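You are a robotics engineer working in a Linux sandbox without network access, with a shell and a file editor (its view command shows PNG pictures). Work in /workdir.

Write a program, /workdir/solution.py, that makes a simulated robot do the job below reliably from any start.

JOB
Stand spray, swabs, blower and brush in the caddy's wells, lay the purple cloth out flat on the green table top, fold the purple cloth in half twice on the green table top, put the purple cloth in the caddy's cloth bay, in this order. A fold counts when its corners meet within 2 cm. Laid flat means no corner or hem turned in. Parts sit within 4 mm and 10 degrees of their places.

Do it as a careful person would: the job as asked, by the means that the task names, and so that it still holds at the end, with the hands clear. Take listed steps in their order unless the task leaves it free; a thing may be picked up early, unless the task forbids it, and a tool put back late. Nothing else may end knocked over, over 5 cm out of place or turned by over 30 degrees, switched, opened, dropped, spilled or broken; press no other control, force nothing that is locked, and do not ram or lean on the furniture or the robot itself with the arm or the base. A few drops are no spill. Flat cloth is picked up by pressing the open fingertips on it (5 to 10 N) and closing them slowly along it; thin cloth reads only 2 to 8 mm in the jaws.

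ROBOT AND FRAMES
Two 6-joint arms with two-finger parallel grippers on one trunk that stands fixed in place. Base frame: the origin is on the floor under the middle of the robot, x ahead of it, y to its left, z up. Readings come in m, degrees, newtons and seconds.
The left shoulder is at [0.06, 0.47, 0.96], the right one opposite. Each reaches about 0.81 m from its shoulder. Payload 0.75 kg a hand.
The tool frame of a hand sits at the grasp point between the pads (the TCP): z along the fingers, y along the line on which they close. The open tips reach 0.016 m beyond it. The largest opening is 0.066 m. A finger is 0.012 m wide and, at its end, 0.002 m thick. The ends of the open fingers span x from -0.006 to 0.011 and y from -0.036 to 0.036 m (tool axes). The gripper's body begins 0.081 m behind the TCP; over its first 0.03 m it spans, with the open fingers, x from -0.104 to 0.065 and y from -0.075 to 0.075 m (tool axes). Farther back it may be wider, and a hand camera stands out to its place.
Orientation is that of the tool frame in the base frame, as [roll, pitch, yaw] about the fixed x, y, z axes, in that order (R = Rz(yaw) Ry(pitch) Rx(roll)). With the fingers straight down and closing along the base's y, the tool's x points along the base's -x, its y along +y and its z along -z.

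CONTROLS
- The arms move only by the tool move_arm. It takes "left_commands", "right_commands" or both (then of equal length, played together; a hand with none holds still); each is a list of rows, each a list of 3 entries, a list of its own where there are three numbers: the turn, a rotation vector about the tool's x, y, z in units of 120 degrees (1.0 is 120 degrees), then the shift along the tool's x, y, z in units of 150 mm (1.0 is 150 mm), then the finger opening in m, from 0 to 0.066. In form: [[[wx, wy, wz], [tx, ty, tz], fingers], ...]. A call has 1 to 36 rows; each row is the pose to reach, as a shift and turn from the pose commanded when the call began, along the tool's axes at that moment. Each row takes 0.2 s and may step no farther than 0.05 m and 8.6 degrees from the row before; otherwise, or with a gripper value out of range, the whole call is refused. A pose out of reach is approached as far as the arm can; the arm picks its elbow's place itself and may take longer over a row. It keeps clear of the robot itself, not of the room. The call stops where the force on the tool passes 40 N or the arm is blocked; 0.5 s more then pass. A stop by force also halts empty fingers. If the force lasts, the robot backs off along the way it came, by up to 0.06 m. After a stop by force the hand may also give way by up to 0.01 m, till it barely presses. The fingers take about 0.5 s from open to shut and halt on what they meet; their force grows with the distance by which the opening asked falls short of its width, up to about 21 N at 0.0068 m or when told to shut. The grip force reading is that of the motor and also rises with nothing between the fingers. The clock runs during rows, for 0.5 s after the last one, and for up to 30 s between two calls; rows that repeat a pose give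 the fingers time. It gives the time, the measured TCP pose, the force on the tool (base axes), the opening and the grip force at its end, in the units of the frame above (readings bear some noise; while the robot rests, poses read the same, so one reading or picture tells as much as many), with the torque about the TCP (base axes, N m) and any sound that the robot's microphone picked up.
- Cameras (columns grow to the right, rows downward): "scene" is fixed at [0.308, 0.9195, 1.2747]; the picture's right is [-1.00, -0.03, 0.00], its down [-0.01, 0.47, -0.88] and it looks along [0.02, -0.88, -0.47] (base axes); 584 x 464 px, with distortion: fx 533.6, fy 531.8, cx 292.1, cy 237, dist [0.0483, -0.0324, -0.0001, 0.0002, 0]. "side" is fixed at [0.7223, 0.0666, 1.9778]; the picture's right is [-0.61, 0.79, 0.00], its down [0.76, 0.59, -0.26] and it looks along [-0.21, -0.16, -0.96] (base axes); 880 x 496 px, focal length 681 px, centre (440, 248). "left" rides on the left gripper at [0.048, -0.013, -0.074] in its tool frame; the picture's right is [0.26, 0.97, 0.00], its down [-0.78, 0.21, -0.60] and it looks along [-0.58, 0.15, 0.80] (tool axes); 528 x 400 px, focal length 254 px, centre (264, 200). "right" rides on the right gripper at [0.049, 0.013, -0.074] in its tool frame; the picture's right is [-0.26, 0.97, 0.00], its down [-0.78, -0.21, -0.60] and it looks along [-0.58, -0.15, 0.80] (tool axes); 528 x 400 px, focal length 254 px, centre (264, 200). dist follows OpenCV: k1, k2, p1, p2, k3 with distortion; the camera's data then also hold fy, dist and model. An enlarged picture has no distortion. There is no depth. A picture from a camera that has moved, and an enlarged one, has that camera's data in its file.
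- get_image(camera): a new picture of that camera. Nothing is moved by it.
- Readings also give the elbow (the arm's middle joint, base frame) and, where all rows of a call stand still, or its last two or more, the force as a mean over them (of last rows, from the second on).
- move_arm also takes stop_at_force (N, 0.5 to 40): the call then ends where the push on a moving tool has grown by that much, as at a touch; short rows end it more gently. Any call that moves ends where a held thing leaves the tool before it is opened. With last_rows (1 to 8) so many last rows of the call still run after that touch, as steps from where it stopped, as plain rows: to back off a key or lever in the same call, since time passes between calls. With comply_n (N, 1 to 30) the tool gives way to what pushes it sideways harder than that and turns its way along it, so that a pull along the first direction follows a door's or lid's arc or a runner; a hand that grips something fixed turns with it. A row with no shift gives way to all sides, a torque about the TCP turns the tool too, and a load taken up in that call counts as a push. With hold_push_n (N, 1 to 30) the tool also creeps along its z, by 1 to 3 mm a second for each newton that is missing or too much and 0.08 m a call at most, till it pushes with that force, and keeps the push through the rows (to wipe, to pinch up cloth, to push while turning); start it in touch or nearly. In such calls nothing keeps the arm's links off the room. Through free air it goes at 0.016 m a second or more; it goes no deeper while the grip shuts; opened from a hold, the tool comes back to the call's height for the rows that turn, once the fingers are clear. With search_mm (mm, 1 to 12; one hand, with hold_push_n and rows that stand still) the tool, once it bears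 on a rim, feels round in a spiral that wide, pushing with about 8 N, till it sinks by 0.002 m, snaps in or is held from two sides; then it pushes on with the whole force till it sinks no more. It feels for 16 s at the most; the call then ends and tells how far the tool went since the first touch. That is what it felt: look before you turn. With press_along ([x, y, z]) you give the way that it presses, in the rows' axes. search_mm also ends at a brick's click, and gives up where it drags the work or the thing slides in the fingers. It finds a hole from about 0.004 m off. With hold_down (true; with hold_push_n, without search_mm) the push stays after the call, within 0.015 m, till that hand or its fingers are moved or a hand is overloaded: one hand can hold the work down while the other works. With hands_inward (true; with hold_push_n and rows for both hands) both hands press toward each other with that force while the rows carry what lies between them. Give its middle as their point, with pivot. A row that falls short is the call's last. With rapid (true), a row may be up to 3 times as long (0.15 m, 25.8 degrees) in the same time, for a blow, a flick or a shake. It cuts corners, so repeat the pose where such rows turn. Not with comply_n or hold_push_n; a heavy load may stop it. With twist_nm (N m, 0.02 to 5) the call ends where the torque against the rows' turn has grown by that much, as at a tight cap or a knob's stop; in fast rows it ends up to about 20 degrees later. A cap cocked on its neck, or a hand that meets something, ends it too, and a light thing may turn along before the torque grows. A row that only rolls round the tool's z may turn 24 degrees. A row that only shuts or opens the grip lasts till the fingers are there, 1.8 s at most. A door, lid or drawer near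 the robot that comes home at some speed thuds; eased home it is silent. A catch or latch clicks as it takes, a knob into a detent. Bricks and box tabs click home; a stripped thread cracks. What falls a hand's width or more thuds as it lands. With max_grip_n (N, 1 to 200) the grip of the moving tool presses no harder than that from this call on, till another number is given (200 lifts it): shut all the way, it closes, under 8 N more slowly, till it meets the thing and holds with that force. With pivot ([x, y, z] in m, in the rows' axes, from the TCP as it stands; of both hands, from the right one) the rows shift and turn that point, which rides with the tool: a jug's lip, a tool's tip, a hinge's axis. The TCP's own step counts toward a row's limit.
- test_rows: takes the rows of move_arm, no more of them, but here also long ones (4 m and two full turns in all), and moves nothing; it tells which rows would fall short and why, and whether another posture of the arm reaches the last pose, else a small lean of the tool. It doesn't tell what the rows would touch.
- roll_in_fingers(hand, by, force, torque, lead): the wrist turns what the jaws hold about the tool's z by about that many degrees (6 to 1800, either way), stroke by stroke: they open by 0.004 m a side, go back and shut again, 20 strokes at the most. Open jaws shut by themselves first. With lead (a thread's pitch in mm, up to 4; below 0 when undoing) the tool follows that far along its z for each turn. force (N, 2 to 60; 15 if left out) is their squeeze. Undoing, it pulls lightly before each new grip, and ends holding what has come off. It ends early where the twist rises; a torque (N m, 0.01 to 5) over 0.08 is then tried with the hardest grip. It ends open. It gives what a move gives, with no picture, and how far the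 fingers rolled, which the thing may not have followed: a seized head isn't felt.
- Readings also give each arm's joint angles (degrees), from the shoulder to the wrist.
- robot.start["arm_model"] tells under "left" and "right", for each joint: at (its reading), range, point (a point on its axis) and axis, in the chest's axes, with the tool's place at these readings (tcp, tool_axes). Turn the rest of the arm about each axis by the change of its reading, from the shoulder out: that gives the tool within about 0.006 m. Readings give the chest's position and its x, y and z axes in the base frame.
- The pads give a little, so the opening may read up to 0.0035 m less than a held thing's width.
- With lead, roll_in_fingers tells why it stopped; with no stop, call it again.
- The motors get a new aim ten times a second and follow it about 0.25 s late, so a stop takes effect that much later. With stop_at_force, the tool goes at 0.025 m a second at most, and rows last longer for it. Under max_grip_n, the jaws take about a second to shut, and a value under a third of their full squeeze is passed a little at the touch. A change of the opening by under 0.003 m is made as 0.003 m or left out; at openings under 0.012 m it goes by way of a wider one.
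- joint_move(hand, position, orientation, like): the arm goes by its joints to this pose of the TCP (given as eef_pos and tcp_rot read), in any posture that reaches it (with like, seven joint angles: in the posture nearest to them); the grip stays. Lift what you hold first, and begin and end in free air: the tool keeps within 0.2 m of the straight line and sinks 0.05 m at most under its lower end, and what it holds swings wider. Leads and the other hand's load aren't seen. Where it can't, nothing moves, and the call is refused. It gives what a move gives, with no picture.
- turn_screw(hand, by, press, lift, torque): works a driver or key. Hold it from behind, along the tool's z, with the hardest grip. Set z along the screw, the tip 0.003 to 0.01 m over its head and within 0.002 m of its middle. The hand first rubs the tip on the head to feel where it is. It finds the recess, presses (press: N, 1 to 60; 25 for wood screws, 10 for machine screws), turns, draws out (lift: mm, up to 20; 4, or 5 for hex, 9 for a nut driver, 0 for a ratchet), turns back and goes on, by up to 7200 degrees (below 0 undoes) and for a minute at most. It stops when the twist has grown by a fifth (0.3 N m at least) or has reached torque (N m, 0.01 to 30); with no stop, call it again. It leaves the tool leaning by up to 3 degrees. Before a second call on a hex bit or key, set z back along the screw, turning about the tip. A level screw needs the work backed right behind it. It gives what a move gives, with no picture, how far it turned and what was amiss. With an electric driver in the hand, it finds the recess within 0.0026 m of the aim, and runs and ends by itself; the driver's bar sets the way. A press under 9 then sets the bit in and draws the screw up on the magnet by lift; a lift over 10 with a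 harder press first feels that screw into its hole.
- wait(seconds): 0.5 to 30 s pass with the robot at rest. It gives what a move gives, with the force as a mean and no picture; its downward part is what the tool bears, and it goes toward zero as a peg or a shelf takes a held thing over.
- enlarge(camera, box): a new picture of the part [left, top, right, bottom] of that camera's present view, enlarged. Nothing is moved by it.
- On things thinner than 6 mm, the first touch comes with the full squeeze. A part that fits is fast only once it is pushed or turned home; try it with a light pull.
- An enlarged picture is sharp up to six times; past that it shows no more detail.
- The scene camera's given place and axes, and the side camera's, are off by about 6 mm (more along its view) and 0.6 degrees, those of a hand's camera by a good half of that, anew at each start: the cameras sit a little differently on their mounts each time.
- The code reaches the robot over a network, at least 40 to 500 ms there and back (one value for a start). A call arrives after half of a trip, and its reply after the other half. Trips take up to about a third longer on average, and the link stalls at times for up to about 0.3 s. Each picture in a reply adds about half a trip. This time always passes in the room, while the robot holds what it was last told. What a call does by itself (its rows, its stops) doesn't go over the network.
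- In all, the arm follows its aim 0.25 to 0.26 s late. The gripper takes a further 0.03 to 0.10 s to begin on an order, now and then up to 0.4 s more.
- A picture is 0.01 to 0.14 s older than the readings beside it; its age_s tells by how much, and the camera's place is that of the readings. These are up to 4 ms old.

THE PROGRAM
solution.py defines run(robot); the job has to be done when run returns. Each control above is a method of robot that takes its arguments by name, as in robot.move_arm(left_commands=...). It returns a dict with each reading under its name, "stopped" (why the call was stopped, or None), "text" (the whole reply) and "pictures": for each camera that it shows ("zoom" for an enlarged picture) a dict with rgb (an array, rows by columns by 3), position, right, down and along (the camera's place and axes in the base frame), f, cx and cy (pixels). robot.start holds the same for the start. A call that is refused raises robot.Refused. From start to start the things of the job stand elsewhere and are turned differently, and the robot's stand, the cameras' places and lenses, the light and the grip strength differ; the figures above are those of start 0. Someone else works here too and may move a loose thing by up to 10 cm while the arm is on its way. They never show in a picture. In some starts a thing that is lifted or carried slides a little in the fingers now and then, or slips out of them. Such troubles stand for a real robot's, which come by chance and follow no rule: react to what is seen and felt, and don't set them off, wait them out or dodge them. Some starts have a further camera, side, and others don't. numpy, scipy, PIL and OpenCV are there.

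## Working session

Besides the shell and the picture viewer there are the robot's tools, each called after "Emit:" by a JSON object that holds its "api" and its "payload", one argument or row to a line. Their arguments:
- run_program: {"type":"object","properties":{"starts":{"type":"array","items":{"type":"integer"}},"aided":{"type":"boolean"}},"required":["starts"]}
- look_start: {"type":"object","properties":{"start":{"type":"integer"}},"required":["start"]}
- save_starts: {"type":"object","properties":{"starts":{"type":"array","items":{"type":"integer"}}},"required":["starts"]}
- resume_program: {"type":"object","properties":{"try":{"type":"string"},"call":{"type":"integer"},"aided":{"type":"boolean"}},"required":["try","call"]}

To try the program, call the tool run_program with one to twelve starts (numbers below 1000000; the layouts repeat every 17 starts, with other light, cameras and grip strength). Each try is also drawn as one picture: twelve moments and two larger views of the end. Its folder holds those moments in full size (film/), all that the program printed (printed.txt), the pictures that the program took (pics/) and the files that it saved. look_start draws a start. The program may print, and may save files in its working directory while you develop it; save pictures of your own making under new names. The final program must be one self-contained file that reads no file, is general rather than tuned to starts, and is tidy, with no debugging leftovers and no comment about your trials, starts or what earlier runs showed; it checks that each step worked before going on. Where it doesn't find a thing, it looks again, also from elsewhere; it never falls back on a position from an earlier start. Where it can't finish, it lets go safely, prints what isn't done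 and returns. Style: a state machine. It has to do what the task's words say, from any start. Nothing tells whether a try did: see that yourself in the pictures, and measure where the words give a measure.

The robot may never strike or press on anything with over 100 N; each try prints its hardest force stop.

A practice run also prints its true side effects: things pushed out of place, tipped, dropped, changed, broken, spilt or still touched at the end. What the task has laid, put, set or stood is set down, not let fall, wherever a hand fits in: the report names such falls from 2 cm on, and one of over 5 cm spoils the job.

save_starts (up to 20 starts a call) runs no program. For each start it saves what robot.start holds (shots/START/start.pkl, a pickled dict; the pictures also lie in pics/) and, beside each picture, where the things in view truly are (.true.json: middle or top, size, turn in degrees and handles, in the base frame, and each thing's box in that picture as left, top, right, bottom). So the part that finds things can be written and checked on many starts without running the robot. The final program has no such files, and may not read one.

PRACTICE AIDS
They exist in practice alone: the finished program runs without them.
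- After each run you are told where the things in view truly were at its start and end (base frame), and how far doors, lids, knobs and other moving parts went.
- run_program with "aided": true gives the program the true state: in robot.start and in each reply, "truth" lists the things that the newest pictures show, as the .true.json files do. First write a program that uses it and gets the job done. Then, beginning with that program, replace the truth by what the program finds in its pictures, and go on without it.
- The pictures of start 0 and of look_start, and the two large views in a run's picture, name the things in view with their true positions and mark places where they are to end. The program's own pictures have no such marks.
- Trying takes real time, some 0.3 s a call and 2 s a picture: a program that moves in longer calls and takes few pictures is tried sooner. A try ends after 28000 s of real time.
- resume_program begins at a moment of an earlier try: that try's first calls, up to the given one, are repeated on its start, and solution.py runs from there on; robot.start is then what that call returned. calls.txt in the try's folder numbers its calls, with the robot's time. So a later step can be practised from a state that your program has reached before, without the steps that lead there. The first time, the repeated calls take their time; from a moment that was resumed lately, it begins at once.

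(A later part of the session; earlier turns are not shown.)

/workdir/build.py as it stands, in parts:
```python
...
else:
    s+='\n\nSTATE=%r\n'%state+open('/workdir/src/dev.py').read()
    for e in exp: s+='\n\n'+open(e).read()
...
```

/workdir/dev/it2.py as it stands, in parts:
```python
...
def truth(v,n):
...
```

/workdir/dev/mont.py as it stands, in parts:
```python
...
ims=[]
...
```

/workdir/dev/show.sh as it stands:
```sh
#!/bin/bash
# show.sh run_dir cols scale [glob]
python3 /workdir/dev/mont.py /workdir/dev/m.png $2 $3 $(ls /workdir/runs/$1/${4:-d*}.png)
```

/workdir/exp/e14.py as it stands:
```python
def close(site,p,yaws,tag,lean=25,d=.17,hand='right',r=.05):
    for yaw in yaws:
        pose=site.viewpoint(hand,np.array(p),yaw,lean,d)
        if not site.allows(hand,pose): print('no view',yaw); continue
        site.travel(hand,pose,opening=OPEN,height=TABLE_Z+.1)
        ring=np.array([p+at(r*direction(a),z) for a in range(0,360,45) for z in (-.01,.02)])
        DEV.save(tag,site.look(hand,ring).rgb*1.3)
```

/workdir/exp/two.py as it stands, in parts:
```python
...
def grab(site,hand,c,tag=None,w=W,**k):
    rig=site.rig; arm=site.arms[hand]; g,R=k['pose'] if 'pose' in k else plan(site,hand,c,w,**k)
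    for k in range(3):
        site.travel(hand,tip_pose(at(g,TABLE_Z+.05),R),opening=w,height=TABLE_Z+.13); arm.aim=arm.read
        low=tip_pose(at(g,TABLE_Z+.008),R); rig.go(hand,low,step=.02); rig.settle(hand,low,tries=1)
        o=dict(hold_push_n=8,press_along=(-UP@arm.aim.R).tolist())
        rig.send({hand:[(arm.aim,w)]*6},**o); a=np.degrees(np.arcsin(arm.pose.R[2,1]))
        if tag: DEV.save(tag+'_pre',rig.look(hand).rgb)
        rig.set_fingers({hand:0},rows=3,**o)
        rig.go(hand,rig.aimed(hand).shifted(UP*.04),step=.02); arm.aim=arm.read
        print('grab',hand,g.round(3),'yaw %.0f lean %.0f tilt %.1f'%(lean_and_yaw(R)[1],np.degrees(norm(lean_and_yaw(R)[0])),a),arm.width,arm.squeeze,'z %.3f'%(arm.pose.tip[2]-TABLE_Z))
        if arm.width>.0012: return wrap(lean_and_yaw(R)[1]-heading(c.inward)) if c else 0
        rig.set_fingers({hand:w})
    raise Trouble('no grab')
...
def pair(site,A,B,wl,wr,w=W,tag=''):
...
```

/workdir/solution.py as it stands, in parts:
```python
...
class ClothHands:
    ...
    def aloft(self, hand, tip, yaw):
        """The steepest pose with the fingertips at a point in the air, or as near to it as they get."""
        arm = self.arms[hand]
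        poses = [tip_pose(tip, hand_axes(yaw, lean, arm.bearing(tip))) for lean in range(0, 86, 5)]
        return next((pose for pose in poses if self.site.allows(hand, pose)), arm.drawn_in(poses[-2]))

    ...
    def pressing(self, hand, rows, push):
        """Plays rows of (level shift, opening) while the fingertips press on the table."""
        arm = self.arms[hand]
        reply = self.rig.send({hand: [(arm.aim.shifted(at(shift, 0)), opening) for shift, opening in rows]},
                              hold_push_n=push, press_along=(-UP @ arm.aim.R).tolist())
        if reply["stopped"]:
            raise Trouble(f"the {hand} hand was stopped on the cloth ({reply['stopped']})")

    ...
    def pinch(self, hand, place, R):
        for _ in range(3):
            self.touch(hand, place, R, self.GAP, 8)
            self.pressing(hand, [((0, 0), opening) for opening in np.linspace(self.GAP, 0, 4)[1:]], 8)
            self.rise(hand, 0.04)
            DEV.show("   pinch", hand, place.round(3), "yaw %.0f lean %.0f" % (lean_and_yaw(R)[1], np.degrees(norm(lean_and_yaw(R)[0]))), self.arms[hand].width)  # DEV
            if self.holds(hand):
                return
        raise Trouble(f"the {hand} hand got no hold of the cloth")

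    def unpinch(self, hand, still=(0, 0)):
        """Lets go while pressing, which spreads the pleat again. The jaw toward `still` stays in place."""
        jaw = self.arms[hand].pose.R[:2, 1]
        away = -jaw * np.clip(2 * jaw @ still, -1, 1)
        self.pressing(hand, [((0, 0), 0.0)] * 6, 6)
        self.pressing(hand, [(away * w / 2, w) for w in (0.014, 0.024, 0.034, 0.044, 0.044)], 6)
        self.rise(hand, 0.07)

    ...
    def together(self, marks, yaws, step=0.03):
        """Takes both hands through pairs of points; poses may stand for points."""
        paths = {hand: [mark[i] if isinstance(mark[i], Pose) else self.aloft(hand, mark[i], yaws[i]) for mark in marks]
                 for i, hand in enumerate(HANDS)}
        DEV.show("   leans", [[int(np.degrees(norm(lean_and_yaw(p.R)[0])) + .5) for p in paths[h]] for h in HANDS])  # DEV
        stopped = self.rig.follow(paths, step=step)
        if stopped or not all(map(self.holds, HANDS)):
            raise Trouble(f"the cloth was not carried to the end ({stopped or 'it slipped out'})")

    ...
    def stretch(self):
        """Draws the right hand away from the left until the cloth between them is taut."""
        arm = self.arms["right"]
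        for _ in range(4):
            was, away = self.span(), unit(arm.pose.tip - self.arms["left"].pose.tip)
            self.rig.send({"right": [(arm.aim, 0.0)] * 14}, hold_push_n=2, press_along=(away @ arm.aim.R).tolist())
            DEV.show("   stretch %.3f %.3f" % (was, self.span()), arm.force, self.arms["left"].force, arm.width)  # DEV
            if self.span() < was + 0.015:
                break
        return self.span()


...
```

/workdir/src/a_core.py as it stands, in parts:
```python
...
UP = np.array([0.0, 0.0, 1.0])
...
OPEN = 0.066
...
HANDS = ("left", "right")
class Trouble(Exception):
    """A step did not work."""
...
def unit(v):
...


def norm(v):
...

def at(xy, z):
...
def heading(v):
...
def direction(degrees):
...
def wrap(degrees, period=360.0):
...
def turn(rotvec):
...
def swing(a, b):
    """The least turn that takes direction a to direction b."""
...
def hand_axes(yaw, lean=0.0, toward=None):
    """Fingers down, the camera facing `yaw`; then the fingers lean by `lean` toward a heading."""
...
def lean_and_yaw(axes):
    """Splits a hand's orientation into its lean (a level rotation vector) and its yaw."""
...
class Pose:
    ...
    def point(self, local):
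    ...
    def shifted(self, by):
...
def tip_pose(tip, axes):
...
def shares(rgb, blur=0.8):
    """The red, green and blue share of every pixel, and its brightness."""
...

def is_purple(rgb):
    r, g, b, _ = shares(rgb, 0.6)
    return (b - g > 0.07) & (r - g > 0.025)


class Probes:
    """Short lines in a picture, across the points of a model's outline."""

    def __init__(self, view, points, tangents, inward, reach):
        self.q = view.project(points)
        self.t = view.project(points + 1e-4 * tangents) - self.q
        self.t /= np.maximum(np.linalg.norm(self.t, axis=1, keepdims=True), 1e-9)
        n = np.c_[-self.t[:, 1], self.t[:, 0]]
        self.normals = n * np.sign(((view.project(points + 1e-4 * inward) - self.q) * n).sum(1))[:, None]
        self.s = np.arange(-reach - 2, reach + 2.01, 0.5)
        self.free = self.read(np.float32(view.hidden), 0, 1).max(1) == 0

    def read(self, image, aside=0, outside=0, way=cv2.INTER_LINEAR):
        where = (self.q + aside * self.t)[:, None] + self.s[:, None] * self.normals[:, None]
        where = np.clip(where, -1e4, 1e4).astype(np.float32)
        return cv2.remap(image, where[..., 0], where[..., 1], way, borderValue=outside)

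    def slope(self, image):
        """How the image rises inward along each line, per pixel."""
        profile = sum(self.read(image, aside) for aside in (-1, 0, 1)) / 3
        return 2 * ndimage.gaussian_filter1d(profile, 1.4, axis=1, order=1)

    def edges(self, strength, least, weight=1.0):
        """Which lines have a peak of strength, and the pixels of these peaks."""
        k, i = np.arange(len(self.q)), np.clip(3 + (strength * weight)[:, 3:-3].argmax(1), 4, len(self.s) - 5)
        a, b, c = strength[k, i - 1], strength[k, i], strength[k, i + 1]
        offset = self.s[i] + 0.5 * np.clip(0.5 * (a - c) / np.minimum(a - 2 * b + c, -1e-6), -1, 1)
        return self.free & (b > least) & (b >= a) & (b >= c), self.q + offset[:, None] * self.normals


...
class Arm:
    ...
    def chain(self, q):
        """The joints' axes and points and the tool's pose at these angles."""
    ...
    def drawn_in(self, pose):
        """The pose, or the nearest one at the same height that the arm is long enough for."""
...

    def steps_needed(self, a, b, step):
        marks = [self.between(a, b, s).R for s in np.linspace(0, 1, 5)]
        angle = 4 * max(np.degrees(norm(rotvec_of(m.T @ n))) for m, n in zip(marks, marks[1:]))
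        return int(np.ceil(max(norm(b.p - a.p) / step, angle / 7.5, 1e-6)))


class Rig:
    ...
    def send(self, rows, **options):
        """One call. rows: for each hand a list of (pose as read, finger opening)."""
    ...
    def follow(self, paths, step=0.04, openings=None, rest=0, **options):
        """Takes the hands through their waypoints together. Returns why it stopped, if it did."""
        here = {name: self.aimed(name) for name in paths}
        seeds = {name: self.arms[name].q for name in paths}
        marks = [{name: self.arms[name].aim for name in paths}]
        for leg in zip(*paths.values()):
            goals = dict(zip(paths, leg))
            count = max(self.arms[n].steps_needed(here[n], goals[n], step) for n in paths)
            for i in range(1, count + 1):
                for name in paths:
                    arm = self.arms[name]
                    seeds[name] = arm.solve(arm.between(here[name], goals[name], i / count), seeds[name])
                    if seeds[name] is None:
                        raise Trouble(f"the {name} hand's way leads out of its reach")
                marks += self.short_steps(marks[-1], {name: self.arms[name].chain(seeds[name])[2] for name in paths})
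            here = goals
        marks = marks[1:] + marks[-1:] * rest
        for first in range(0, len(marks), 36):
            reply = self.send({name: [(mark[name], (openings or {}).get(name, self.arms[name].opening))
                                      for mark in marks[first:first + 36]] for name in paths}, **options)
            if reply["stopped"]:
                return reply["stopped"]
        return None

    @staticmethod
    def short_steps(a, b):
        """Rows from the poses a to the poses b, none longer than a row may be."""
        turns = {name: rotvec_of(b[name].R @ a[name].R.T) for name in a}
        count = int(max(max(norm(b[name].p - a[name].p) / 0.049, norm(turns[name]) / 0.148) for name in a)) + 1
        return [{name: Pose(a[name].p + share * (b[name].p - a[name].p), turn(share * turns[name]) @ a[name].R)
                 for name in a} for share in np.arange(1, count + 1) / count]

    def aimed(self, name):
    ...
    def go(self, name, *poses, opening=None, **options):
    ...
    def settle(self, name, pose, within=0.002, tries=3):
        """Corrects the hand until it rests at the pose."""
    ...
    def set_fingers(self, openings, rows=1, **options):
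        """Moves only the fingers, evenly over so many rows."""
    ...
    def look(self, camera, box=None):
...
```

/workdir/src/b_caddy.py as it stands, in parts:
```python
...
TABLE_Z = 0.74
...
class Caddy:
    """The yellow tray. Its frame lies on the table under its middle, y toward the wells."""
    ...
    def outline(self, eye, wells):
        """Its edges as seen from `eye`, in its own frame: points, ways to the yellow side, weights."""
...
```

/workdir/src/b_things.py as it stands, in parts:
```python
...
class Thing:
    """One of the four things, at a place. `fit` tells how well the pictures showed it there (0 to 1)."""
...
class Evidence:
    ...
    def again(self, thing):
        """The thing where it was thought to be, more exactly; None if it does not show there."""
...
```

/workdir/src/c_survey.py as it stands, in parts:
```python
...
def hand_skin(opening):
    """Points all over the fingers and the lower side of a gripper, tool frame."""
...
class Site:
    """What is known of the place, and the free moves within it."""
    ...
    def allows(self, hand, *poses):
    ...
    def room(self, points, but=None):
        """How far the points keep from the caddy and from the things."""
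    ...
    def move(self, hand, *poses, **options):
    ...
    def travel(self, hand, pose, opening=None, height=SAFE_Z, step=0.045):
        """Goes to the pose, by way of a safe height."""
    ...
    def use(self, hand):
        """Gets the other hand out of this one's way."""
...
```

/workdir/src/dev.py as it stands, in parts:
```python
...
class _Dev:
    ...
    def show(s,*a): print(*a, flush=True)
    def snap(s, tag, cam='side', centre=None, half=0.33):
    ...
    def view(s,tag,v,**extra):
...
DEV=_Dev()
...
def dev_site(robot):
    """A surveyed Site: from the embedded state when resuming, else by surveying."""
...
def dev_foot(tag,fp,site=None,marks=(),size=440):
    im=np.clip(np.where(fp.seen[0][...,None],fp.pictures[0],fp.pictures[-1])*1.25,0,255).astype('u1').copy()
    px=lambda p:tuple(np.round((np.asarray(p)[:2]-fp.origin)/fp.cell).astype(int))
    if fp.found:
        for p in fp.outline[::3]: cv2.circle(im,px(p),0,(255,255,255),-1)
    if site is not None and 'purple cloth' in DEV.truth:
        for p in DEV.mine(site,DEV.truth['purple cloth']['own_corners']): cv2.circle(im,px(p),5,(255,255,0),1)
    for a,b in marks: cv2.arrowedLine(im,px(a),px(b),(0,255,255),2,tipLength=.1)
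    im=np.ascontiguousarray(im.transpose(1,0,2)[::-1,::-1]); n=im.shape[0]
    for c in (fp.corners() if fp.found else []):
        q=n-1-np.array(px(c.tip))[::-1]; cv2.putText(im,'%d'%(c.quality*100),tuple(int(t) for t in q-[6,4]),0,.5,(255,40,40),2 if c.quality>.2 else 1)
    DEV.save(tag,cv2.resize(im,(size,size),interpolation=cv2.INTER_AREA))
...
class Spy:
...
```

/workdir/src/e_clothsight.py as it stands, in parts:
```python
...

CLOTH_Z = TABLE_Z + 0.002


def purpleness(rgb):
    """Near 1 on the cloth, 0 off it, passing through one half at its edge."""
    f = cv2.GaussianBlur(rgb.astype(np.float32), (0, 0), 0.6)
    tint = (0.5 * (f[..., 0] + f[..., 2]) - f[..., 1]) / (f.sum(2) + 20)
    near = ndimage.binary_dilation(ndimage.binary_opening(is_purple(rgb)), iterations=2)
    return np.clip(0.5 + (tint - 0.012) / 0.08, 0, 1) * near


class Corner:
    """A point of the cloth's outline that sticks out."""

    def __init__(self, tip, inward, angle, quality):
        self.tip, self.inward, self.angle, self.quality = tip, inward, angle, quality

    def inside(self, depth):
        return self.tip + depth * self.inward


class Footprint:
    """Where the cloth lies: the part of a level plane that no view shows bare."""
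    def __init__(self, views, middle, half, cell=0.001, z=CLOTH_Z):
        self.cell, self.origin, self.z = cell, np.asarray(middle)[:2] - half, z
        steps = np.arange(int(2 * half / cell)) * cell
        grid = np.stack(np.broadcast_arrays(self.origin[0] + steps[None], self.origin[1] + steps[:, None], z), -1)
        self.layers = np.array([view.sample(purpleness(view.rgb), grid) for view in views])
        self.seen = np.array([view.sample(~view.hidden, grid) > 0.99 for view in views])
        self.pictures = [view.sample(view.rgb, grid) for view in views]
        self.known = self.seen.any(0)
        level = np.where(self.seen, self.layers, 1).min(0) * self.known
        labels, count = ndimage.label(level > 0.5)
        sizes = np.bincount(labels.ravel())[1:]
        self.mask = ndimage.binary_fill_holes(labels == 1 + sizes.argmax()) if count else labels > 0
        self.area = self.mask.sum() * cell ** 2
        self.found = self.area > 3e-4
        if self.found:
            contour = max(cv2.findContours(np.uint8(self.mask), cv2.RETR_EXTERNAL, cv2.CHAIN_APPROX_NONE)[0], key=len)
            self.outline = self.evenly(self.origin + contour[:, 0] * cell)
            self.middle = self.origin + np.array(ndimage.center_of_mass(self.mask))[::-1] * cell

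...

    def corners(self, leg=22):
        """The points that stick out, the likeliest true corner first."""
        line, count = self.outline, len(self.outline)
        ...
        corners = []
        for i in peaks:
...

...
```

View /workdir/dev/m.png

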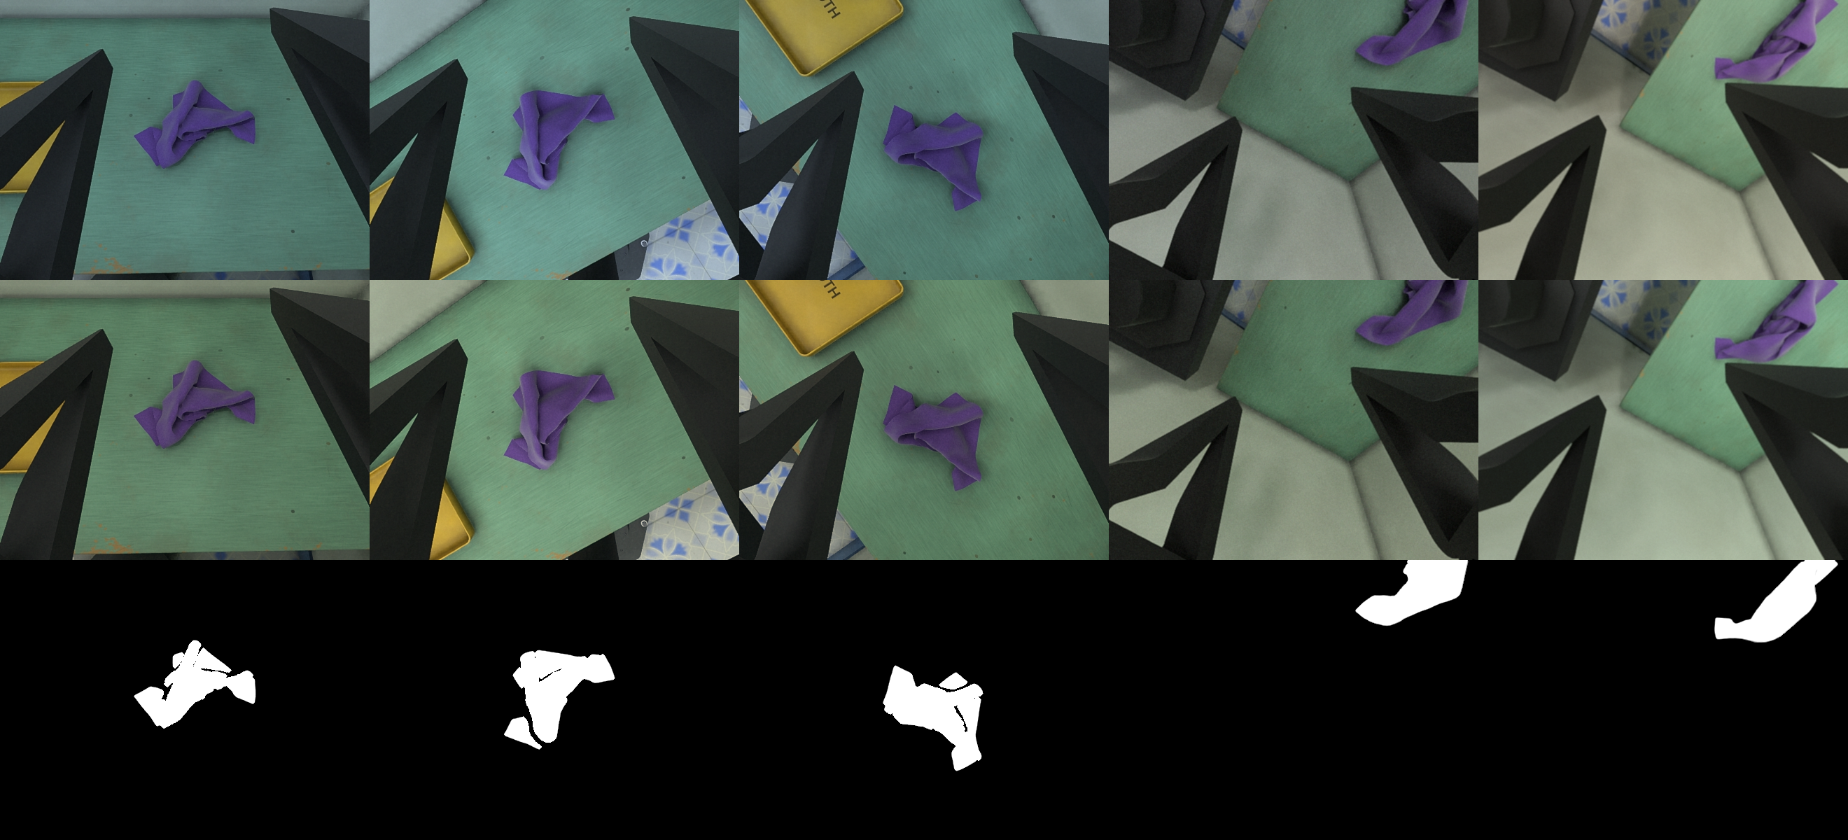

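```bash
cd /workdir && grep -n "is_purple\|purpleness" src/*.py | grep -v "^src/e_" ; python3 - <<'E'
s=open('src/a_core.py').read()
a=s.index("def is_purple"); b=s.index("class Probes")
s=s[:a]+s[b:]
s=s.replace('''    def steps_needed(self, a, b, step):''','''    def steps_needed(self, a, b, step, degrees):''').replace("angle / 7.5, 1e-6","angle / degrees, 1e-6")
s=s.replace('''        here = {name: self.aimed(name) for name in paths}
        seeds''','''        pace = 3 if options.get("rapid") else 1
        here = {name: self.aimed(name) for name in paths}
        seeds''')
s=s.replace("steps_needed(here[n], goals[n], step) for","steps_needed(here[n], goals[n], step, 7.5 * pace) for")
s=s.replace('''                marks += self.short_steps(marks[-1], {name: self.arms[name].chain(seeds[name])[2] for name in paths})''',
'''                poses = {name: self.arms[name].chain(seeds[name])[2] for name in paths}
                marks += self.short_steps(marks[-1], poses, pace)''')
s=s.replace("def short_steps(a, b):","def short_steps(a, b, pace):").replace('''        count = int(max(max(norm(b[name].p - a[name].p) / 0.049, norm(turns[name]) / 0.148) for name in a)) + 1''',
'''        count = 1 + int(max(max(norm(b[n].p - a[n].p) / 0.049, norm(turns[n]) / 0.148) for n in a) / pace)''')
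open('src/a_core.py','w').write(s)

s=open('src/e_clothsight.py').read()
a=s.index("def purpleness"); b=s.index("class Corner")
s=s[:a]+'''def purpleness(view):
    """Near 1 on the cloth, 0 off it, passing through one half at its edge."""
    r, g, b, _ = shares(view.rgb * (view.balance / view.balance.mean()), 0.6)
    near = ndimage.binary_dilation(ndimage.binary_opening((b - g > 0.05) & (r - g > 0.015)), iterations=4)
    return np.clip(0.5 + ((r + b) / 2 - g - 0.01) / 0.08, 0, 1) * near


'''+s[b:]
s=s.replace("purpleness(view.rgb)","purpleness(view)")
s=s.replace("CLOTH_Z = TABLE_Z + 0.002\n","CLOTH_Z = TABLE_Z + 0.002\nCLOTH_SIDE = 0.303\n")
s=s.replace('''        labels, count = ndimage.label(level > 0.5)
''','''        labels, count = ndimage.label(ndimage.binary_closing(level > 0.5, iterations=2))
''')
s=s.replace('''    def corners(self, leg=22):''','''    @functools.cached_property
    def normals(self):
        along = np.roll(self.outline, -5, 0) - np.roll(self.outline, 5, 0)
        return np.c_[along[:, 1], -along[:, 0]] / np.maximum(np.linalg.norm(along, axis=1, keepdims=True), 1e-9)

    @functools.cached_property
    def blur(self):
        """For each point of the outline, how far the views disagree on it. They agree only at the table's level."""
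        strips = self.outline[:, None] + np.arange(-0.003, 0.015, 0.001)[:, None] * self.normals[:, None]
        widths = np.array([self.read(layer, strips).sum(1) * 0.001 for layer in self.layers])
        seen = np.array([self.read(seen, strips).min(1) > 0.5 for seen in self.seen])
        spread = np.where(seen, widths, 0).max(0) - np.where(seen, widths, 1).min(0)
        return ndimage.median_filter(np.maximum(spread, 0), 9, mode="wrap")

    def index(self, point):
        return int(np.linalg.norm(self.outline - point, axis=1).argmin())

    def stretch_between(self, a, b):
        """The indices of the outline from a to b, counter-clockwise."""
        first, count = self.index(a), len(self.outline)
        return (first + np.arange((self.index(b) - first) % count + 1)) % count

    def extreme(self, way):
        """The point that sticks out farthest in a direction, as a corner."""
        tip = self.outline[(self.outline @ way).argmax()]
        match = min(self.corners, key=lambda corner: norm(corner.tip - tip), default=None)
        if match and norm(match.tip - tip) < 0.02:
            return match
        i = self.index(tip)
        return Corner(tip, unit(self.outline.take([i - 30, i + 30], 0, mode="wrap").mean(0) - tip), 140, 0.0)

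    @functools.cached_property
    def corners(self, leg=22):''')
open('src/e_clothsight.py','w').write(s)
s=open('src/dev.py').read()
s=s.replace("fp.corners()","fp.corners")
s=s.replace("for p in fp.outline[::3]: cv2.circle(im,px(p),0,(255,255,255),-1)","for p,b in list(zip(fp.outline,fp.blur))[::2]: cv2.circle(im,px(p),1,(255,255,255) if b<.003 else (255,128,0) if b<.006 else (255,0,0),-1)")
s=s.replace("np.where(fp.seen[0][...,None],fp.pictures[0],fp.pictures[-1])","np.where(fp.seen[0][...,None],fp.pictures[0],np.where(fp.seen[-1][...,None],fp.pictures[-1],fp.pictures[len(fp.pictures)//2]))")
s+='''
def _scanned(site,fp,views,tag='scan'):
    for v in views: DEV.view(tag,v,caddy=site.caddy.place,table=(site.table.low,site.table.high))
    t=DEV.truth.get('purple cloth'); DEV.foot(tag,fp,site)
    if not fp.found: print('   scan: nothing'); return
    print('   %s d%03d area %.2f'%(tag,DEV.n-1,fp.area/CLOTH_SIDE**2),'' if fp.whole else 'PART',*([] if not t else ['open',t['lies_open'],(DEV.mine(site,t['own_corners'])*1e3-[0,0,740]).round().astype(int).tolist()]))
def _which(site,c):
    t=DEV.truth.get('purple cloth')
    if not t: return 'q%.2f'%c.quality
    d=np.linalg.norm(DEV.mine(site,t['own_corners'])[:,:2]-c.tip,axis=1); return '#%d+%d q%.2f'%(d.argmin(),d.min()*1e3,c.quality)
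DEV.scanned=_scanned; DEV.which=_which
'''
open('src/dev.py','w').write(s)
E
sed -i 's/fp.corners()/fp.corners/' exp/common.py
cat > src/f_cloth.py <<'E'
# ------------------------------------------------------------------ handling the cloth

class ClothHands:
    """What the hands can do with cloth: look at it, pinch, drag, smooth and carry it."""

    GAP = 0.04      # the opening with which cloth is pinched
    WAYS = np.array([unit(at(direction(a), z)) for a in range(0, 360, 15) for z in (-0.7, 0.0, 0.7)])

    def __init__(self, site):
        self.site, self.rig, self.arms = site, site.rig, site.arms
        self.middle = None      # where the cloth was last

    # ---- looking

    def overhead(self, hand, target, aside, height):
        """A pose from which the hand's camera looks down on the target between the open fingers."""
        arm = self.arms[hand]
        line = arm.mount.R @ unit([0, 0.2, 1])
        for h in np.arange(height, 0.2, -0.04):
            eye = at(target + aside * h, TABLE_Z + h)
            for yaw in (150, 120, 90, -90, -120, -150, 0):
                R = hand_axes(arm.bearing(eye) + yaw)
                R = swing(R @ line, at(target, TABLE_Z) - eye) @ R
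                pose = Pose(eye - R @ arm.mount.p, R)
                if self.site.allows(hand, pose):
                    return pose
        return None

    def locate(self):
        """A rough footprint from one picture: from over the cloth's last place, else from anywhere."""
        table = self.site.table
        centre = (table.low + table.high) / 2
        places = [centre + (0, dy) for dy in (-0.14, -0.32, 0.05)]
        for place in places if self.middle is None else [self.middle] + places:
            for _ in range(3):
                pose = self.overhead("right", place, np.array([-0.35, 0.0]), 0.5)
                if pose is None:
                    break
                self.site.travel("right", pose, opening=OPEN)
                rough = Footprint([self.site.look("right")], place, 0.42, cell=0.003)
                if not rough.found:
                    break
                if norm(rough.middle - place) < 0.07:
                    return rough
                place = rough.middle
        raise Trouble("the cloth is not to be seen")

    def scan(self):
        """The cloth's footprint, from three sides."""
        self.site.use("right")
        rough = self.locate()
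        rim = rough.outline[::20] + 0.025 * rough.normals[::20]
        rim = np.c_[rim, np.full(len(rim), CLOTH_Z)]
        reach = np.linalg.norm(rim[:, :2] - rough.middle, axis=1).max()
        views = [self.site.look("right", rim)]
        for side in (300, 60):
            pose = self.overhead("right", rough.middle, 0.27 * direction(side) - (0.06, 0), np.clip(2.2 * reach, 0.36, 0.5))
            if pose:
                self.site.travel("right", pose)
                views.append(self.site.look("right", rim))
        cloth = Footprint(views, rough.middle, reach + 0.02)
        DEV.scanned(self.site, cloth, views)  # DEV
        if not cloth.found:
            raise Trouble("the cloth is not to be seen")
        self.middle = cloth.middle
        return cloth

    # ---- poses

    def fits(self, hand, pose):
        skin = pose.point(hand_skin(self.GAP))
        body = skin[hand_skin(self.GAP)[:, 2] < -0.05]
        return (body[:, 2].min() > TABLE_Z + 0.012 and self.site.room(body) > 0.008 and self.site.room(skin) > 0.003
                and self.site.allows(hand, pose))

    def apart(self, a, b):
        """Whether the two hands have room beside each other in these poses."""
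        a, b = (pose.point(hand_skin(self.GAP)) @ self.WAYS.T for pose in (a, b))
        return (b.min(0) - a.max(0)).max() > 0.012

    def levels(self, hand, places, yaw):
        """The axes with which both fingertips can be pressed on all of these places, the steepest first."""
        for lean in (0, 10, -10, 20, -20, 30, -30, 37, 43):
            R = hand_axes(yaw, lean)
            poses = [tip_pose(at(place, TABLE_Z + 0.005), R) for place in places]
            if all(self.fits(hand, pose) and self.site.allows(hand, pose.shifted(-0.017 * UP), pose.shifted(0.04 * UP))
                   for pose in poses):
                yield R

    def level(self, hand, places, *yaws):
        """The first of the `levels` for any of these yaws, or None."""
        return next((R for yaw in yaws for R in self.levels(hand, places, yaw)), None)

    def aloft(self, hand, tip, yaw, tilt=0.0, toward=0.0):
        """The steepest pose with the fingertips at a point in the air, or as near to it as they get."""
        arm = self.arms[hand]
        upright = hand_axes(yaw, tilt, toward)
        way = at(direction(arm.bearing(tip) - 90), 0)
        poses = [tip_pose(tip, turn(np.radians(lean) * way) @ upright) for lean in np.arange(0, 81 - tilt, 5)]
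        return next((pose for pose in poses if self.site.allows(hand, pose)), arm.drawn_in(poses[-1]))

    def both_aloft(self, tips, yaws):
        line = heading(tips[1] - tips[0])
        for tilt in (0, 15, 30, 45):
            poses = [self.aloft(hand, tips[i], yaws[i], tilt, line + 180 * i) for i, hand in enumerate(HANDS)]
            if self.apart(*poses):
                break
        return poses

    def pinches(self, hand, corner, yaw, leeway=90):
        """Ways to pinch a corner with about this yaw or its opposite, the best first: (cost, pose on the table)."""
        options = []
        for d in range(-180, 180, 15):
            x, y = direction(yaw + d), direction(yaw + d + 90)
            place = corner.tip + sum(hem * (0.005 + (self.GAP / 2 + 0.002) * abs(y @ hem) + 0.006 * abs(x @ hem))
                                     for hem in (direction(heading(corner.inward) + side) for side in (-45, 45)))
            wrist = wrap(yaw + d - self.arms[hand].bearing(place))
            if abs(wrap(d, 180)) <= leeway:
                options.append(((wrap(d, 180) / 20) ** 2 + (wrist / 150) ** 2, yaw + d, place))
        for cost, way, place in sorted(options, key=lambda option: option[0]):
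            for R in self.levels(hand, [place], way):
                yield cost + (1 - R[2, 2] ** 2) * 2, tip_pose(at(place, TABLE_Z), R)

    # ---- one hand

    def pressing(self, hand, rows, push):
        """Plays rows of (level shift, opening) while the fingertips press on the table."""
        arm = self.arms[hand]
        reply = self.rig.send({hand: [(arm.aim.shifted(at(shift, 0)), opening) for shift, opening in rows]},
                              hold_push_n=push, press_along=(-UP @ arm.aim.R).tolist())
        if reply["stopped"]:
            raise Trouble(f"the {hand} hand was stopped on the cloth ({reply['stopped']})")

    def touch(self, hand, pose, opening, push):
        arm, low = self.arms[hand], pose.shifted(0.009 * UP)
        self.site.travel(hand, low.shifted(0.04 * UP), opening=opening, height=TABLE_Z + 0.1)
        arm.aim = arm.read
        self.site.move(hand, low, step=0.02)
        self.rig.settle(hand, low, tries=1)
        self.pressing(hand, [((0, 0), opening)] * 6, push)

    def rise(self, hand, by):
        arm = self.arms[hand]
        self.rig.go(hand, arm.drawn_in(self.rig.aimed(hand).shifted(by * UP)), step=0.025)
        arm.aim = arm.read

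    def holds(self, hand):
        return self.arms[hand].opening == 0 and self.arms[hand].width > 0.0012

    def pinch(self, hand, pose, inward):
        """Pinches up the cloth at a pose on the table; if that fails, a little farther in."""
        for deeper in (0.0, 0.004, 0.012):
            self.touch(hand, pose.shifted(at(deeper * inward, 0)), self.GAP, 8)
            self.pressing(hand, [((0, 0), opening) for opening in np.linspace(self.GAP, 0, 4)[1:]], 8)
            self.rise(hand, 0.04)
            DEV.show("   pinch", hand, pose.tip[:2].round(3), "yaw %.0f lean %.0f" % (lean_and_yaw(pose.R)[1], np.degrees(norm(lean_and_yaw(pose.R)[0]))), self.arms[hand].width)  # DEV
            if self.holds(hand):
                return
        raise Trouble(f"the {hand} hand got no hold of the cloth")

    def unpinch(self, hand, still=(0, 0)):
        """Lets go while pressing, which spreads the pleat again. The jaw toward `still` stays in place."""
        jaw = self.arms[hand].pose.R[:2, 1]
        away = -jaw * np.clip(2 * jaw @ still, -1, 1)
        self.pressing(hand, [((0, 0), 0.0)] * 6, 6)
        self.pressing(hand, [(away * w / 2, w) for w in (0.014, 0.024, 0.034, 0.044, 0.044)], 6)
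        self.rise(hand, 0.07)

    def pressable(self, places, *yaws):
        """A hand that can press on these places, and its axes; the right one if it can."""
        for hand in HANDS[::-1]:
            ordered = sorted(yaws, key=lambda yaw: abs(wrap(yaw - self.arms[hand].bearing(places[0]))))
            R = self.level(hand, places, *ordered)
            if R is not None:
                self.site.use(hand)
                return hand, R
        raise Trouble("no hand gets to that part of the cloth")

    def drag(self, start, end):
        """Presses on the cloth with shut fingers and slides that spot over the table."""
        hand, R = self.pressable([start, end], *range(0, 360, 30))
        self.touch(hand, tip_pose(at(start, TABLE_Z), R), 0.0, 3)
        count = int(norm(end - start) / 0.01) + 1
        self.pressing(hand, [((end - start) * (i + 1) / count, 0.0) for i in range(count)], 3)
        self.rise(hand, 0.06)

    def smooth(self, place, outward):
        """One fingertip pins the cloth at a place while the other sweeps outward just over it."""
        hand, R = self.pressable([place, place + OPEN * outward], heading(outward) + 90, heading(outward) - 90)
        self.touch(hand, tip_pose(at(place, TABLE_Z), turn(np.radians(3) * np.cross(at(outward, 0), UP)) @ R), 0.0, 4)
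        self.pressing(hand, [(outward * w / 2, w) for w in np.r_[np.linspace(0, OPEN, 9)[1:], OPEN]], 4)
        self.rise(hand, 0.06)

    # ---- both hands

    def together(self, pairs, step=0.03, **options):
        """Takes both hands, with the cloth, through pairs of poses."""
        stopped = self.rig.follow({hand: [pair[i] for pair in pairs] for i, hand in enumerate(HANDS)}, step, **options)
        if stopped or not all(map(self.holds, HANDS)):
            raise Trouble(f"the cloth was not carried to the end ({stopped or 'it slipped out'})")

    def span(self):
        return norm(self.arms["left"].pose.tip - self.arms["right"].pose.tip)

    def stretch(self):
        """Draws the right hand away from the left until the cloth between them is taut. Returns their distance."""
        arm = self.arms["right"]
        for _ in range(7):
            was, away = self.span(), unit(arm.pose.tip - self.arms["left"].pose.tip)
            self.rig.send({"right": [(arm.aim, 0.0)] * 14}, hold_push_n=2, press_along=(away @ arm.aim.R).tolist())
            if self.span() < was + 0.02:
                break
        DEV.show("   stretch %.3f %.3f" % (was, self.span()))  # DEV
        for arm in self.arms.values():
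            arm.aim = arm.read
        return self.span()
E
cat > src/g_spread.py <<'E'
# ------------------------------------------------------------------ laying the cloth out flat

class Spreader:
    """Opens the cloth by hanging it from two corners and laying it down, then smooths it."""

    def __init__(self, hands):
        self.hands, self.site, self.arms = hands, hands.site, hands.arms
        self.moved = None       # where a corner has just been brought for the left hand

    @property
    def home(self):
        """Where the cloth's near left corner belongs: by the table's near edge, clear of the caddy."""
        caddy = self.site.caddy.pose.p[1] - Caddy.HALF[1]
        return np.array([max(self.site.table.low[0] + 0.022, Site.STAND_X + 0.075), caddy - 0.05])

    def choose_pair(self, cloth):
        """Two points of the outline, for the left and the right hand, that most likely are the ends of one hem."""
        points = {tuple(c.tip): c for c in cloth.corners if c.quality > 0.1}
        for way in range(0, 360, 20):
            corner = cloth.extreme(direction(way))
            if all(norm(corner.tip - tip) > 0.02 for tip in points):
                points[tuple(corner.tip)] = corner
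        hull = cloth.outline[::10]
        longest = np.linalg.norm(hull[:, None] - hull, axis=2).max()
        shoulder, options = self.arms["left"].shoulder[:2], []
        for a, b in itertools.permutations(points.values(), 2):
            length, between = norm(a.tip - b.tip), cloth.stretch_between(a.tip, b.tip)
            if not 0.09 < length < CLOTH_SIDE + 0.03 or len(between) > len(cloth.outline) / 2:
                continue
            hem = np.sum(cloth.blur[between] < 0.003) * 0.001 if len(between) < 350 else 0.0
            score = a.quality + b.quality + 2 * (hem / CLOTH_SIDE) ** 2 + 4 * min(length, 0.17)
            score += 0.4 * sum(norm(c.tip - cloth.middle) for c in (a, b)) / longest * 2
            if length > 0.82 * longest and hem < 0.7 * length:
                score -= 2
            left, right = sorted((a, b), key=lambda corner: norm(corner.tip - shoulder))
            score -= 4 * max(norm(left.tip - shoulder) - 0.68, 0)
            if self.moved is not None and norm(left.tip - self.moved) < 0.05:
                score += 2
            options.append((score, left, right))
        return [option[1:] for option in sorted(options, key=lambda option: -option[0])]

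    def plan_pinches(self, left, right):
        """Poses in which the hands take two corners and can then bring them in line; or None."""
        line = heading(right.tip - left.tip)
        choices = [[(cost, pose) for cost, pose in itertools.islice(self.hands.pinches(hand, corner, line, 45), 24)
                    if self.turns_freely(hand, pose, wrap(-90 - line))] for hand, corner in zip(HANDS, (left, right))]
        pairs = sorted(itertools.product(*choices), key=lambda pair: pair[0][0] + pair[1][0])
        return next(((a, b) for (_, a), (_, b) in pairs if self.hands.apart(a.shifted(0.02 * UP), b)), None)

    def turns_freely(self, hand, pose, by):
        """Whether the wrist can turn by so much on the way to where the cloth is laid."""
        arm, yaw = self.arms[hand], lean_and_yaw(pose.R)[1]
        yaw = arm.bearing(pose.tip) + wrap(yaw - arm.bearing(pose.tip)) + by
        side = self.home - (0, 0.28 * (hand == "right"))
        return all(abs(yaw - arm.bearing(side + (x, 0))) < 155 for x in (0.04, 0.3))

    def bring_to_left(self, cloth, corner):
        """The right hand takes a corner to where the left can pinch it."""
        hands, goal = self.hands, self.home + (0.05, -0.02)
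        inward = unit(cloth.middle - goal)
        for _, pose in hands.pinches("right", corner, heading(corner.inward)):
            yaw = lean_and_yaw(pose.R)[1]
            end_yaw = yaw + wrap(heading(inward) - heading(corner.inward))
            start, end = pose.tip[:2], goal + norm(pose.tip[:2] - corner.tip) * inward
            bearing = self.arms["right"].bearing(start)
            R = hands.level("right", [end], end_yaw)
            if R is not None and abs(wrap(yaw - bearing) + end_yaw - yaw) < 150:
                break
        else:
            raise Trouble("the right hand cannot fetch the cloth")
        hands.pinch("right", pose, corner.inward)
        height = TABLE_Z + min(0.1, 0.03 + 0.4 * norm(end - start))
        self.site.move("right", hands.aloft("right", at(start, height), yaw),
                       hands.aloft("right", at(end + 0.07 * inward, height), end_yaw),
                       tip_pose(at(end, TABLE_Z + 0.02), R), tip_pose(at(end, TABLE_Z + 0.009), R), step=0.03)
        hands.unpinch("right")
        self.moved = goal

    def hang(self, left, right, poses):
        """Lifts the cloth by two corners and stretches it. Returns the hands' yaws and their distance."""
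        hands = self.hands
        self.site.travel("right", hands.aloft("right", at(self.home + (0.1, -0.33), TABLE_Z + 0.25), 0))
        for hand, corner, pose in zip(HANDS, (left, right), poses):
            hands.pinch(hand, pose, corner.inward)
        a, b = (self.arms[hand].pose.tip[:2] for hand in HANDS)
        yaws, by = np.array([lean_and_yaw(pose.R)[1] for pose in poses]), wrap(-90 - heading(b - a))
        goal, way = self.home + (0.14, -0.02), []
        for share, height in ((0.05, 0.1), (0.3, 0.2), (0.65, 0.29), (1, 0.33)):
            tip = at(a + share * (goal - a), TABLE_Z + height)
            line = at(direction(heading(b - a) + share * by), 0) * min(norm(b - a), 0.26)
            way.append(hands.both_aloft((tip, tip + line), yaws + share * by))
        hands.together(way)
        return yaws + by, hands.stretch() - 0.004

    def lay(self, yaws, span, overturned):
        """Swings the hanging cloth out and lays it down toward the robot."""
        hands = self.hands

        def tips(x, height):
            return [at(self.home + (x, -0.015 - aside), TABLE_Z + height) for aside in (0, span)]

        ends = [[tip_pose(tip, R) for R in hands.levels(hand, [tip[:2]], yaw)]
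                for hand, tip, yaw in zip(HANDS, tips(0.045, 0.012), yaws)]
        end = next((pair for pair in itertools.product(*ends) if hands.apart(*pair)), None)
        pressed = end is not None and not overturned
        end = end or hands.both_aloft(tips(0.045, 0.02), yaws)
        hands.together([hands.both_aloft(tips(0.15, 0.33), yaws)], rest=5)
        DEV.snap("hang", "scene")  # DEV
        hands.together([hands.both_aloft(tips(x, height), yaws) for x, height in
                        ((0.22, 0.33), (0.29, 0.32), (0.29, 0.28), (0.22, 0.2), (0.14, 0.12), (0.08, 0.06))],
                       step=0.14, rapid=True)
        hands.together([[pose.shifted(0.015 * UP) for pose in end], end])
        DEV.snap("laid")  # DEV
        if pressed:
            for hand in HANDS:
                hands.unpinch(hand, (1, 0))
        else:
            self.site.rig.set_fingers(dict.fromkeys(HANDS, 0.02), rows=2)
            for hand in HANDS:
                hands.rise(hand, 0.08)
        hands.middle, self.moved = self.home + (0.15, -0.15), None
        return [pose.tip[:2] for pose in end]

    def open_out(self, cloth):
        """One step toward an open cloth: fetches a corner for the left hand, or hangs and lays the cloth."""
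        for left, right in self.choose_pair(cloth)[:6]:
            poses = self.plan_pinches(left, right)
            DEV.show("   pair", DEV.which(self.site, left), DEV.which(self.site, right), poses is not None)  # DEV
            if poses:
                along, across = right.tip - left.tip, cloth.middle - left.tip
                overturned = along[0] * across[1] - along[1] * across[0] < 0
                yaws, span = self.hang(left, right, poses)
                return self.lay(yaws, span, overturned), overturned
            if norm(left.tip - self.home) > 0.11:
                return self.bring_to_left(cloth, left)
        raise Trouble("no two corners of the cloth can be taken")
E
cat > exp/r.py <<'E'
def run(robot):
    robot=Spy(robot); site=dev_site(robot); H=ClothHands(site); S=Spreader(H)
    site.things['brush']=Thing('brush',np.array([.306,.041,.74]))
    S.lay(np.array([-90,90]),H.stretch()-.004,False)
    fp=H.scan(); A=fp.extreme(direction(135)); B=fp.extreme(direction(45))
    print([(DEV.which(site,a),DEV.which(site,b)) for a,b in S.choose_pair(fp)[:3]])
    yaws,span=S.hang(A,B,S.plan_pinches(A,B)); ends=S.lay(yaws,span,True)
    fp=H.scan()
    for e,sd in zip(ends,(-1,1)):
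        for dx in (.035,.012): H.smooth(e+(dx,.004*sd),direction(180)); DEV.snap('iron')
    fp=H.scan(); print('END',DEV.calls)
E
python3 build.py --state exp/common.py exp/two.py exp/e14.py exp/r.py; grep -n "HALF" src/b_caddy.py | head -3
```

```text
src/a_core.py:166:def is_purple(rgb):
built 2339 lines
37:    HALF = (0.105, 0.17)
43:    BAY, BAY_HALF = (0.0, -0.064), 0.101
64:            inside = (abs(u) < cls.HALF[0]) & (abs(v) < cls.HALF[1])
```

Emit:
{"api": "resume_program", "payload": {
  "try": "021_start3",
  "call": 161,
  "aided": true
}}

```text
start 3: the program ran to its end; ended at 424 s after 83 calls; force stops 0; side effects: none; picture: runs/033_start3/film.png
truly, at the start (base frame, m): blue spray bottle middle [0.345, 0.308, 0.79], turned 56.0 degrees; white swab pot middle [0.314, 0.147, 0.777], turned -174.0 degrees; red dust blower middle [0.334, 0.236, 0.794], turned -68.0 degrees; dusting brush middle [0.306, 0.041, 0.793], turned -149.0 degrees; purple cloth middle [0.588, -0.215, 0.753], its own corners [[0.579, -0.1, 0.75], [0.541, -0.179, 0.741], [0.562, -0.341, 0.741], [0.681, -0.206, 0.741]], 24% lying open; green table top top [0.536, -0.108, 0.74], turned 90.0 degrees; caddy's cloth bay top [0.5, 0.126, 0.744], turned -90.0 degrees; yellow cleaning caddy middle [0.5, 0.19, 0.753], turned -90.0 degrees
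truly, at the end (base frame, m): blue spray bottle middle [0.345, 0.308, 0.79], turned 56.0 degrees; white swab pot middle [0.314, 0.147, 0.777], turned -174.0 degrees; red dust blower middle [0.334, 0.236, 0.794], turned -68.0 degrees; dusting brush middle [0.306, 0.041, 0.793], turned -149.0 degrees; purple cloth middle [0.452, -0.138, 0.742], its own corners [[0.295, -0.285, 0.747], [0.358, -0.031, 0.751], [0.615, 0.014, 0.741], [0.562, -0.253, 0.741]], 93% lying open; green table top top [0.536, -0.108, 0.74], turned 90.0 degrees; caddy's cloth bay top [0.5, 0.126, 0.744], turned -90.0 degrees; yellow cleaning caddy middle [0.5, 0.19, 0.753], turned -90.0 degrees
   stretch 0.268 0.277
  snap 0 hang [[0.429, -0.043, 0.788], [0.446, -0.048, 1.031], [0.452, -0.349, 1.074], [0.469, -0.335, 0.824]] 0.09 1.089 {}
  snap 1 laid [[0.6, -0.004, 0.741], [0.331, -0.041, 0.741], [0.356, -0.345, 0.766], [0.59, -0.286, 0.763]] 0.81 0.79 {}
   scan d002 area 0.89  open 0.84 [[598, -2, 1], [319, -43, 1], [342, -339, 1], [587, -284, 23]]
[('#1+8 q0.08', '#0+1 q0.08'), ('#1+38 q0.00', '#0+1 q0.08'), ('#2+2 q0.00', '#3+40 q0.00')]
   pinch left [ 0.357 -0.052] yaw 8 lean 30 0.0017
   pinch right [ 0.583 -0.03 ] yaw 23 lean 37 0.0019
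   stretch 0.226 0.239
  snap 3 hang [[0.463, -0.301, 1.064], [0.471, -0.011, 1.05], [0.423, -0.008, 0.789], [0.415, -0.29, 0.827]] 0.1 1.089 {}
  snap 4 laid [[0.368, -0.297, 0.757], [0.384, -0.025, 0.765], [0.61, 0.013, 0.741], [0.563, -0.253, 0.741]] 0.79 0.788 {}
   scan d005 area 0.91  open 0.84 [[362, -287, 2], [373, -9, 1], [608, 15, 1], [559, -251, 1]]
  snap 6 iron [[0.364, -0.287, 0.742], [0.374, -0.016, 0.741], [0.611, 0.013, 0.741], [0.562, -0.253, 0.741]] 0.84 0.759 {}
  snap 7 iron [[0.366, -0.279, 0.742], [0.365, -0.026, 0.744], [0.614, 0.013, 0.741], [0.562, -0.253, 0.741]] 0.85 0.76 {}
  snap 8 iron [[0.34, -0.286, 0.742], [0.37, -0.022, 0.743], [0.615, 0.014, 0.741], [0.562, -0.253, 0.741]] 0.86 0.762 {}
  snap 9 iron [[0.295, -0.285, 0.747], [0.358, -0.031, 0.751], [0.615, 0.014, 0.741], [0.562, -0.253, 0.741]] 0.93 0.759 {}
   scan d010 area 1.01  open 0.93 [[292, -282, 7], [356, -28, 11], [613, 16, 1], [559, -251, 1]]
END 83
```

```bash
cd /workdir; dev/show.sh 033_start3 4 0.9
```

```text
(no output)
```

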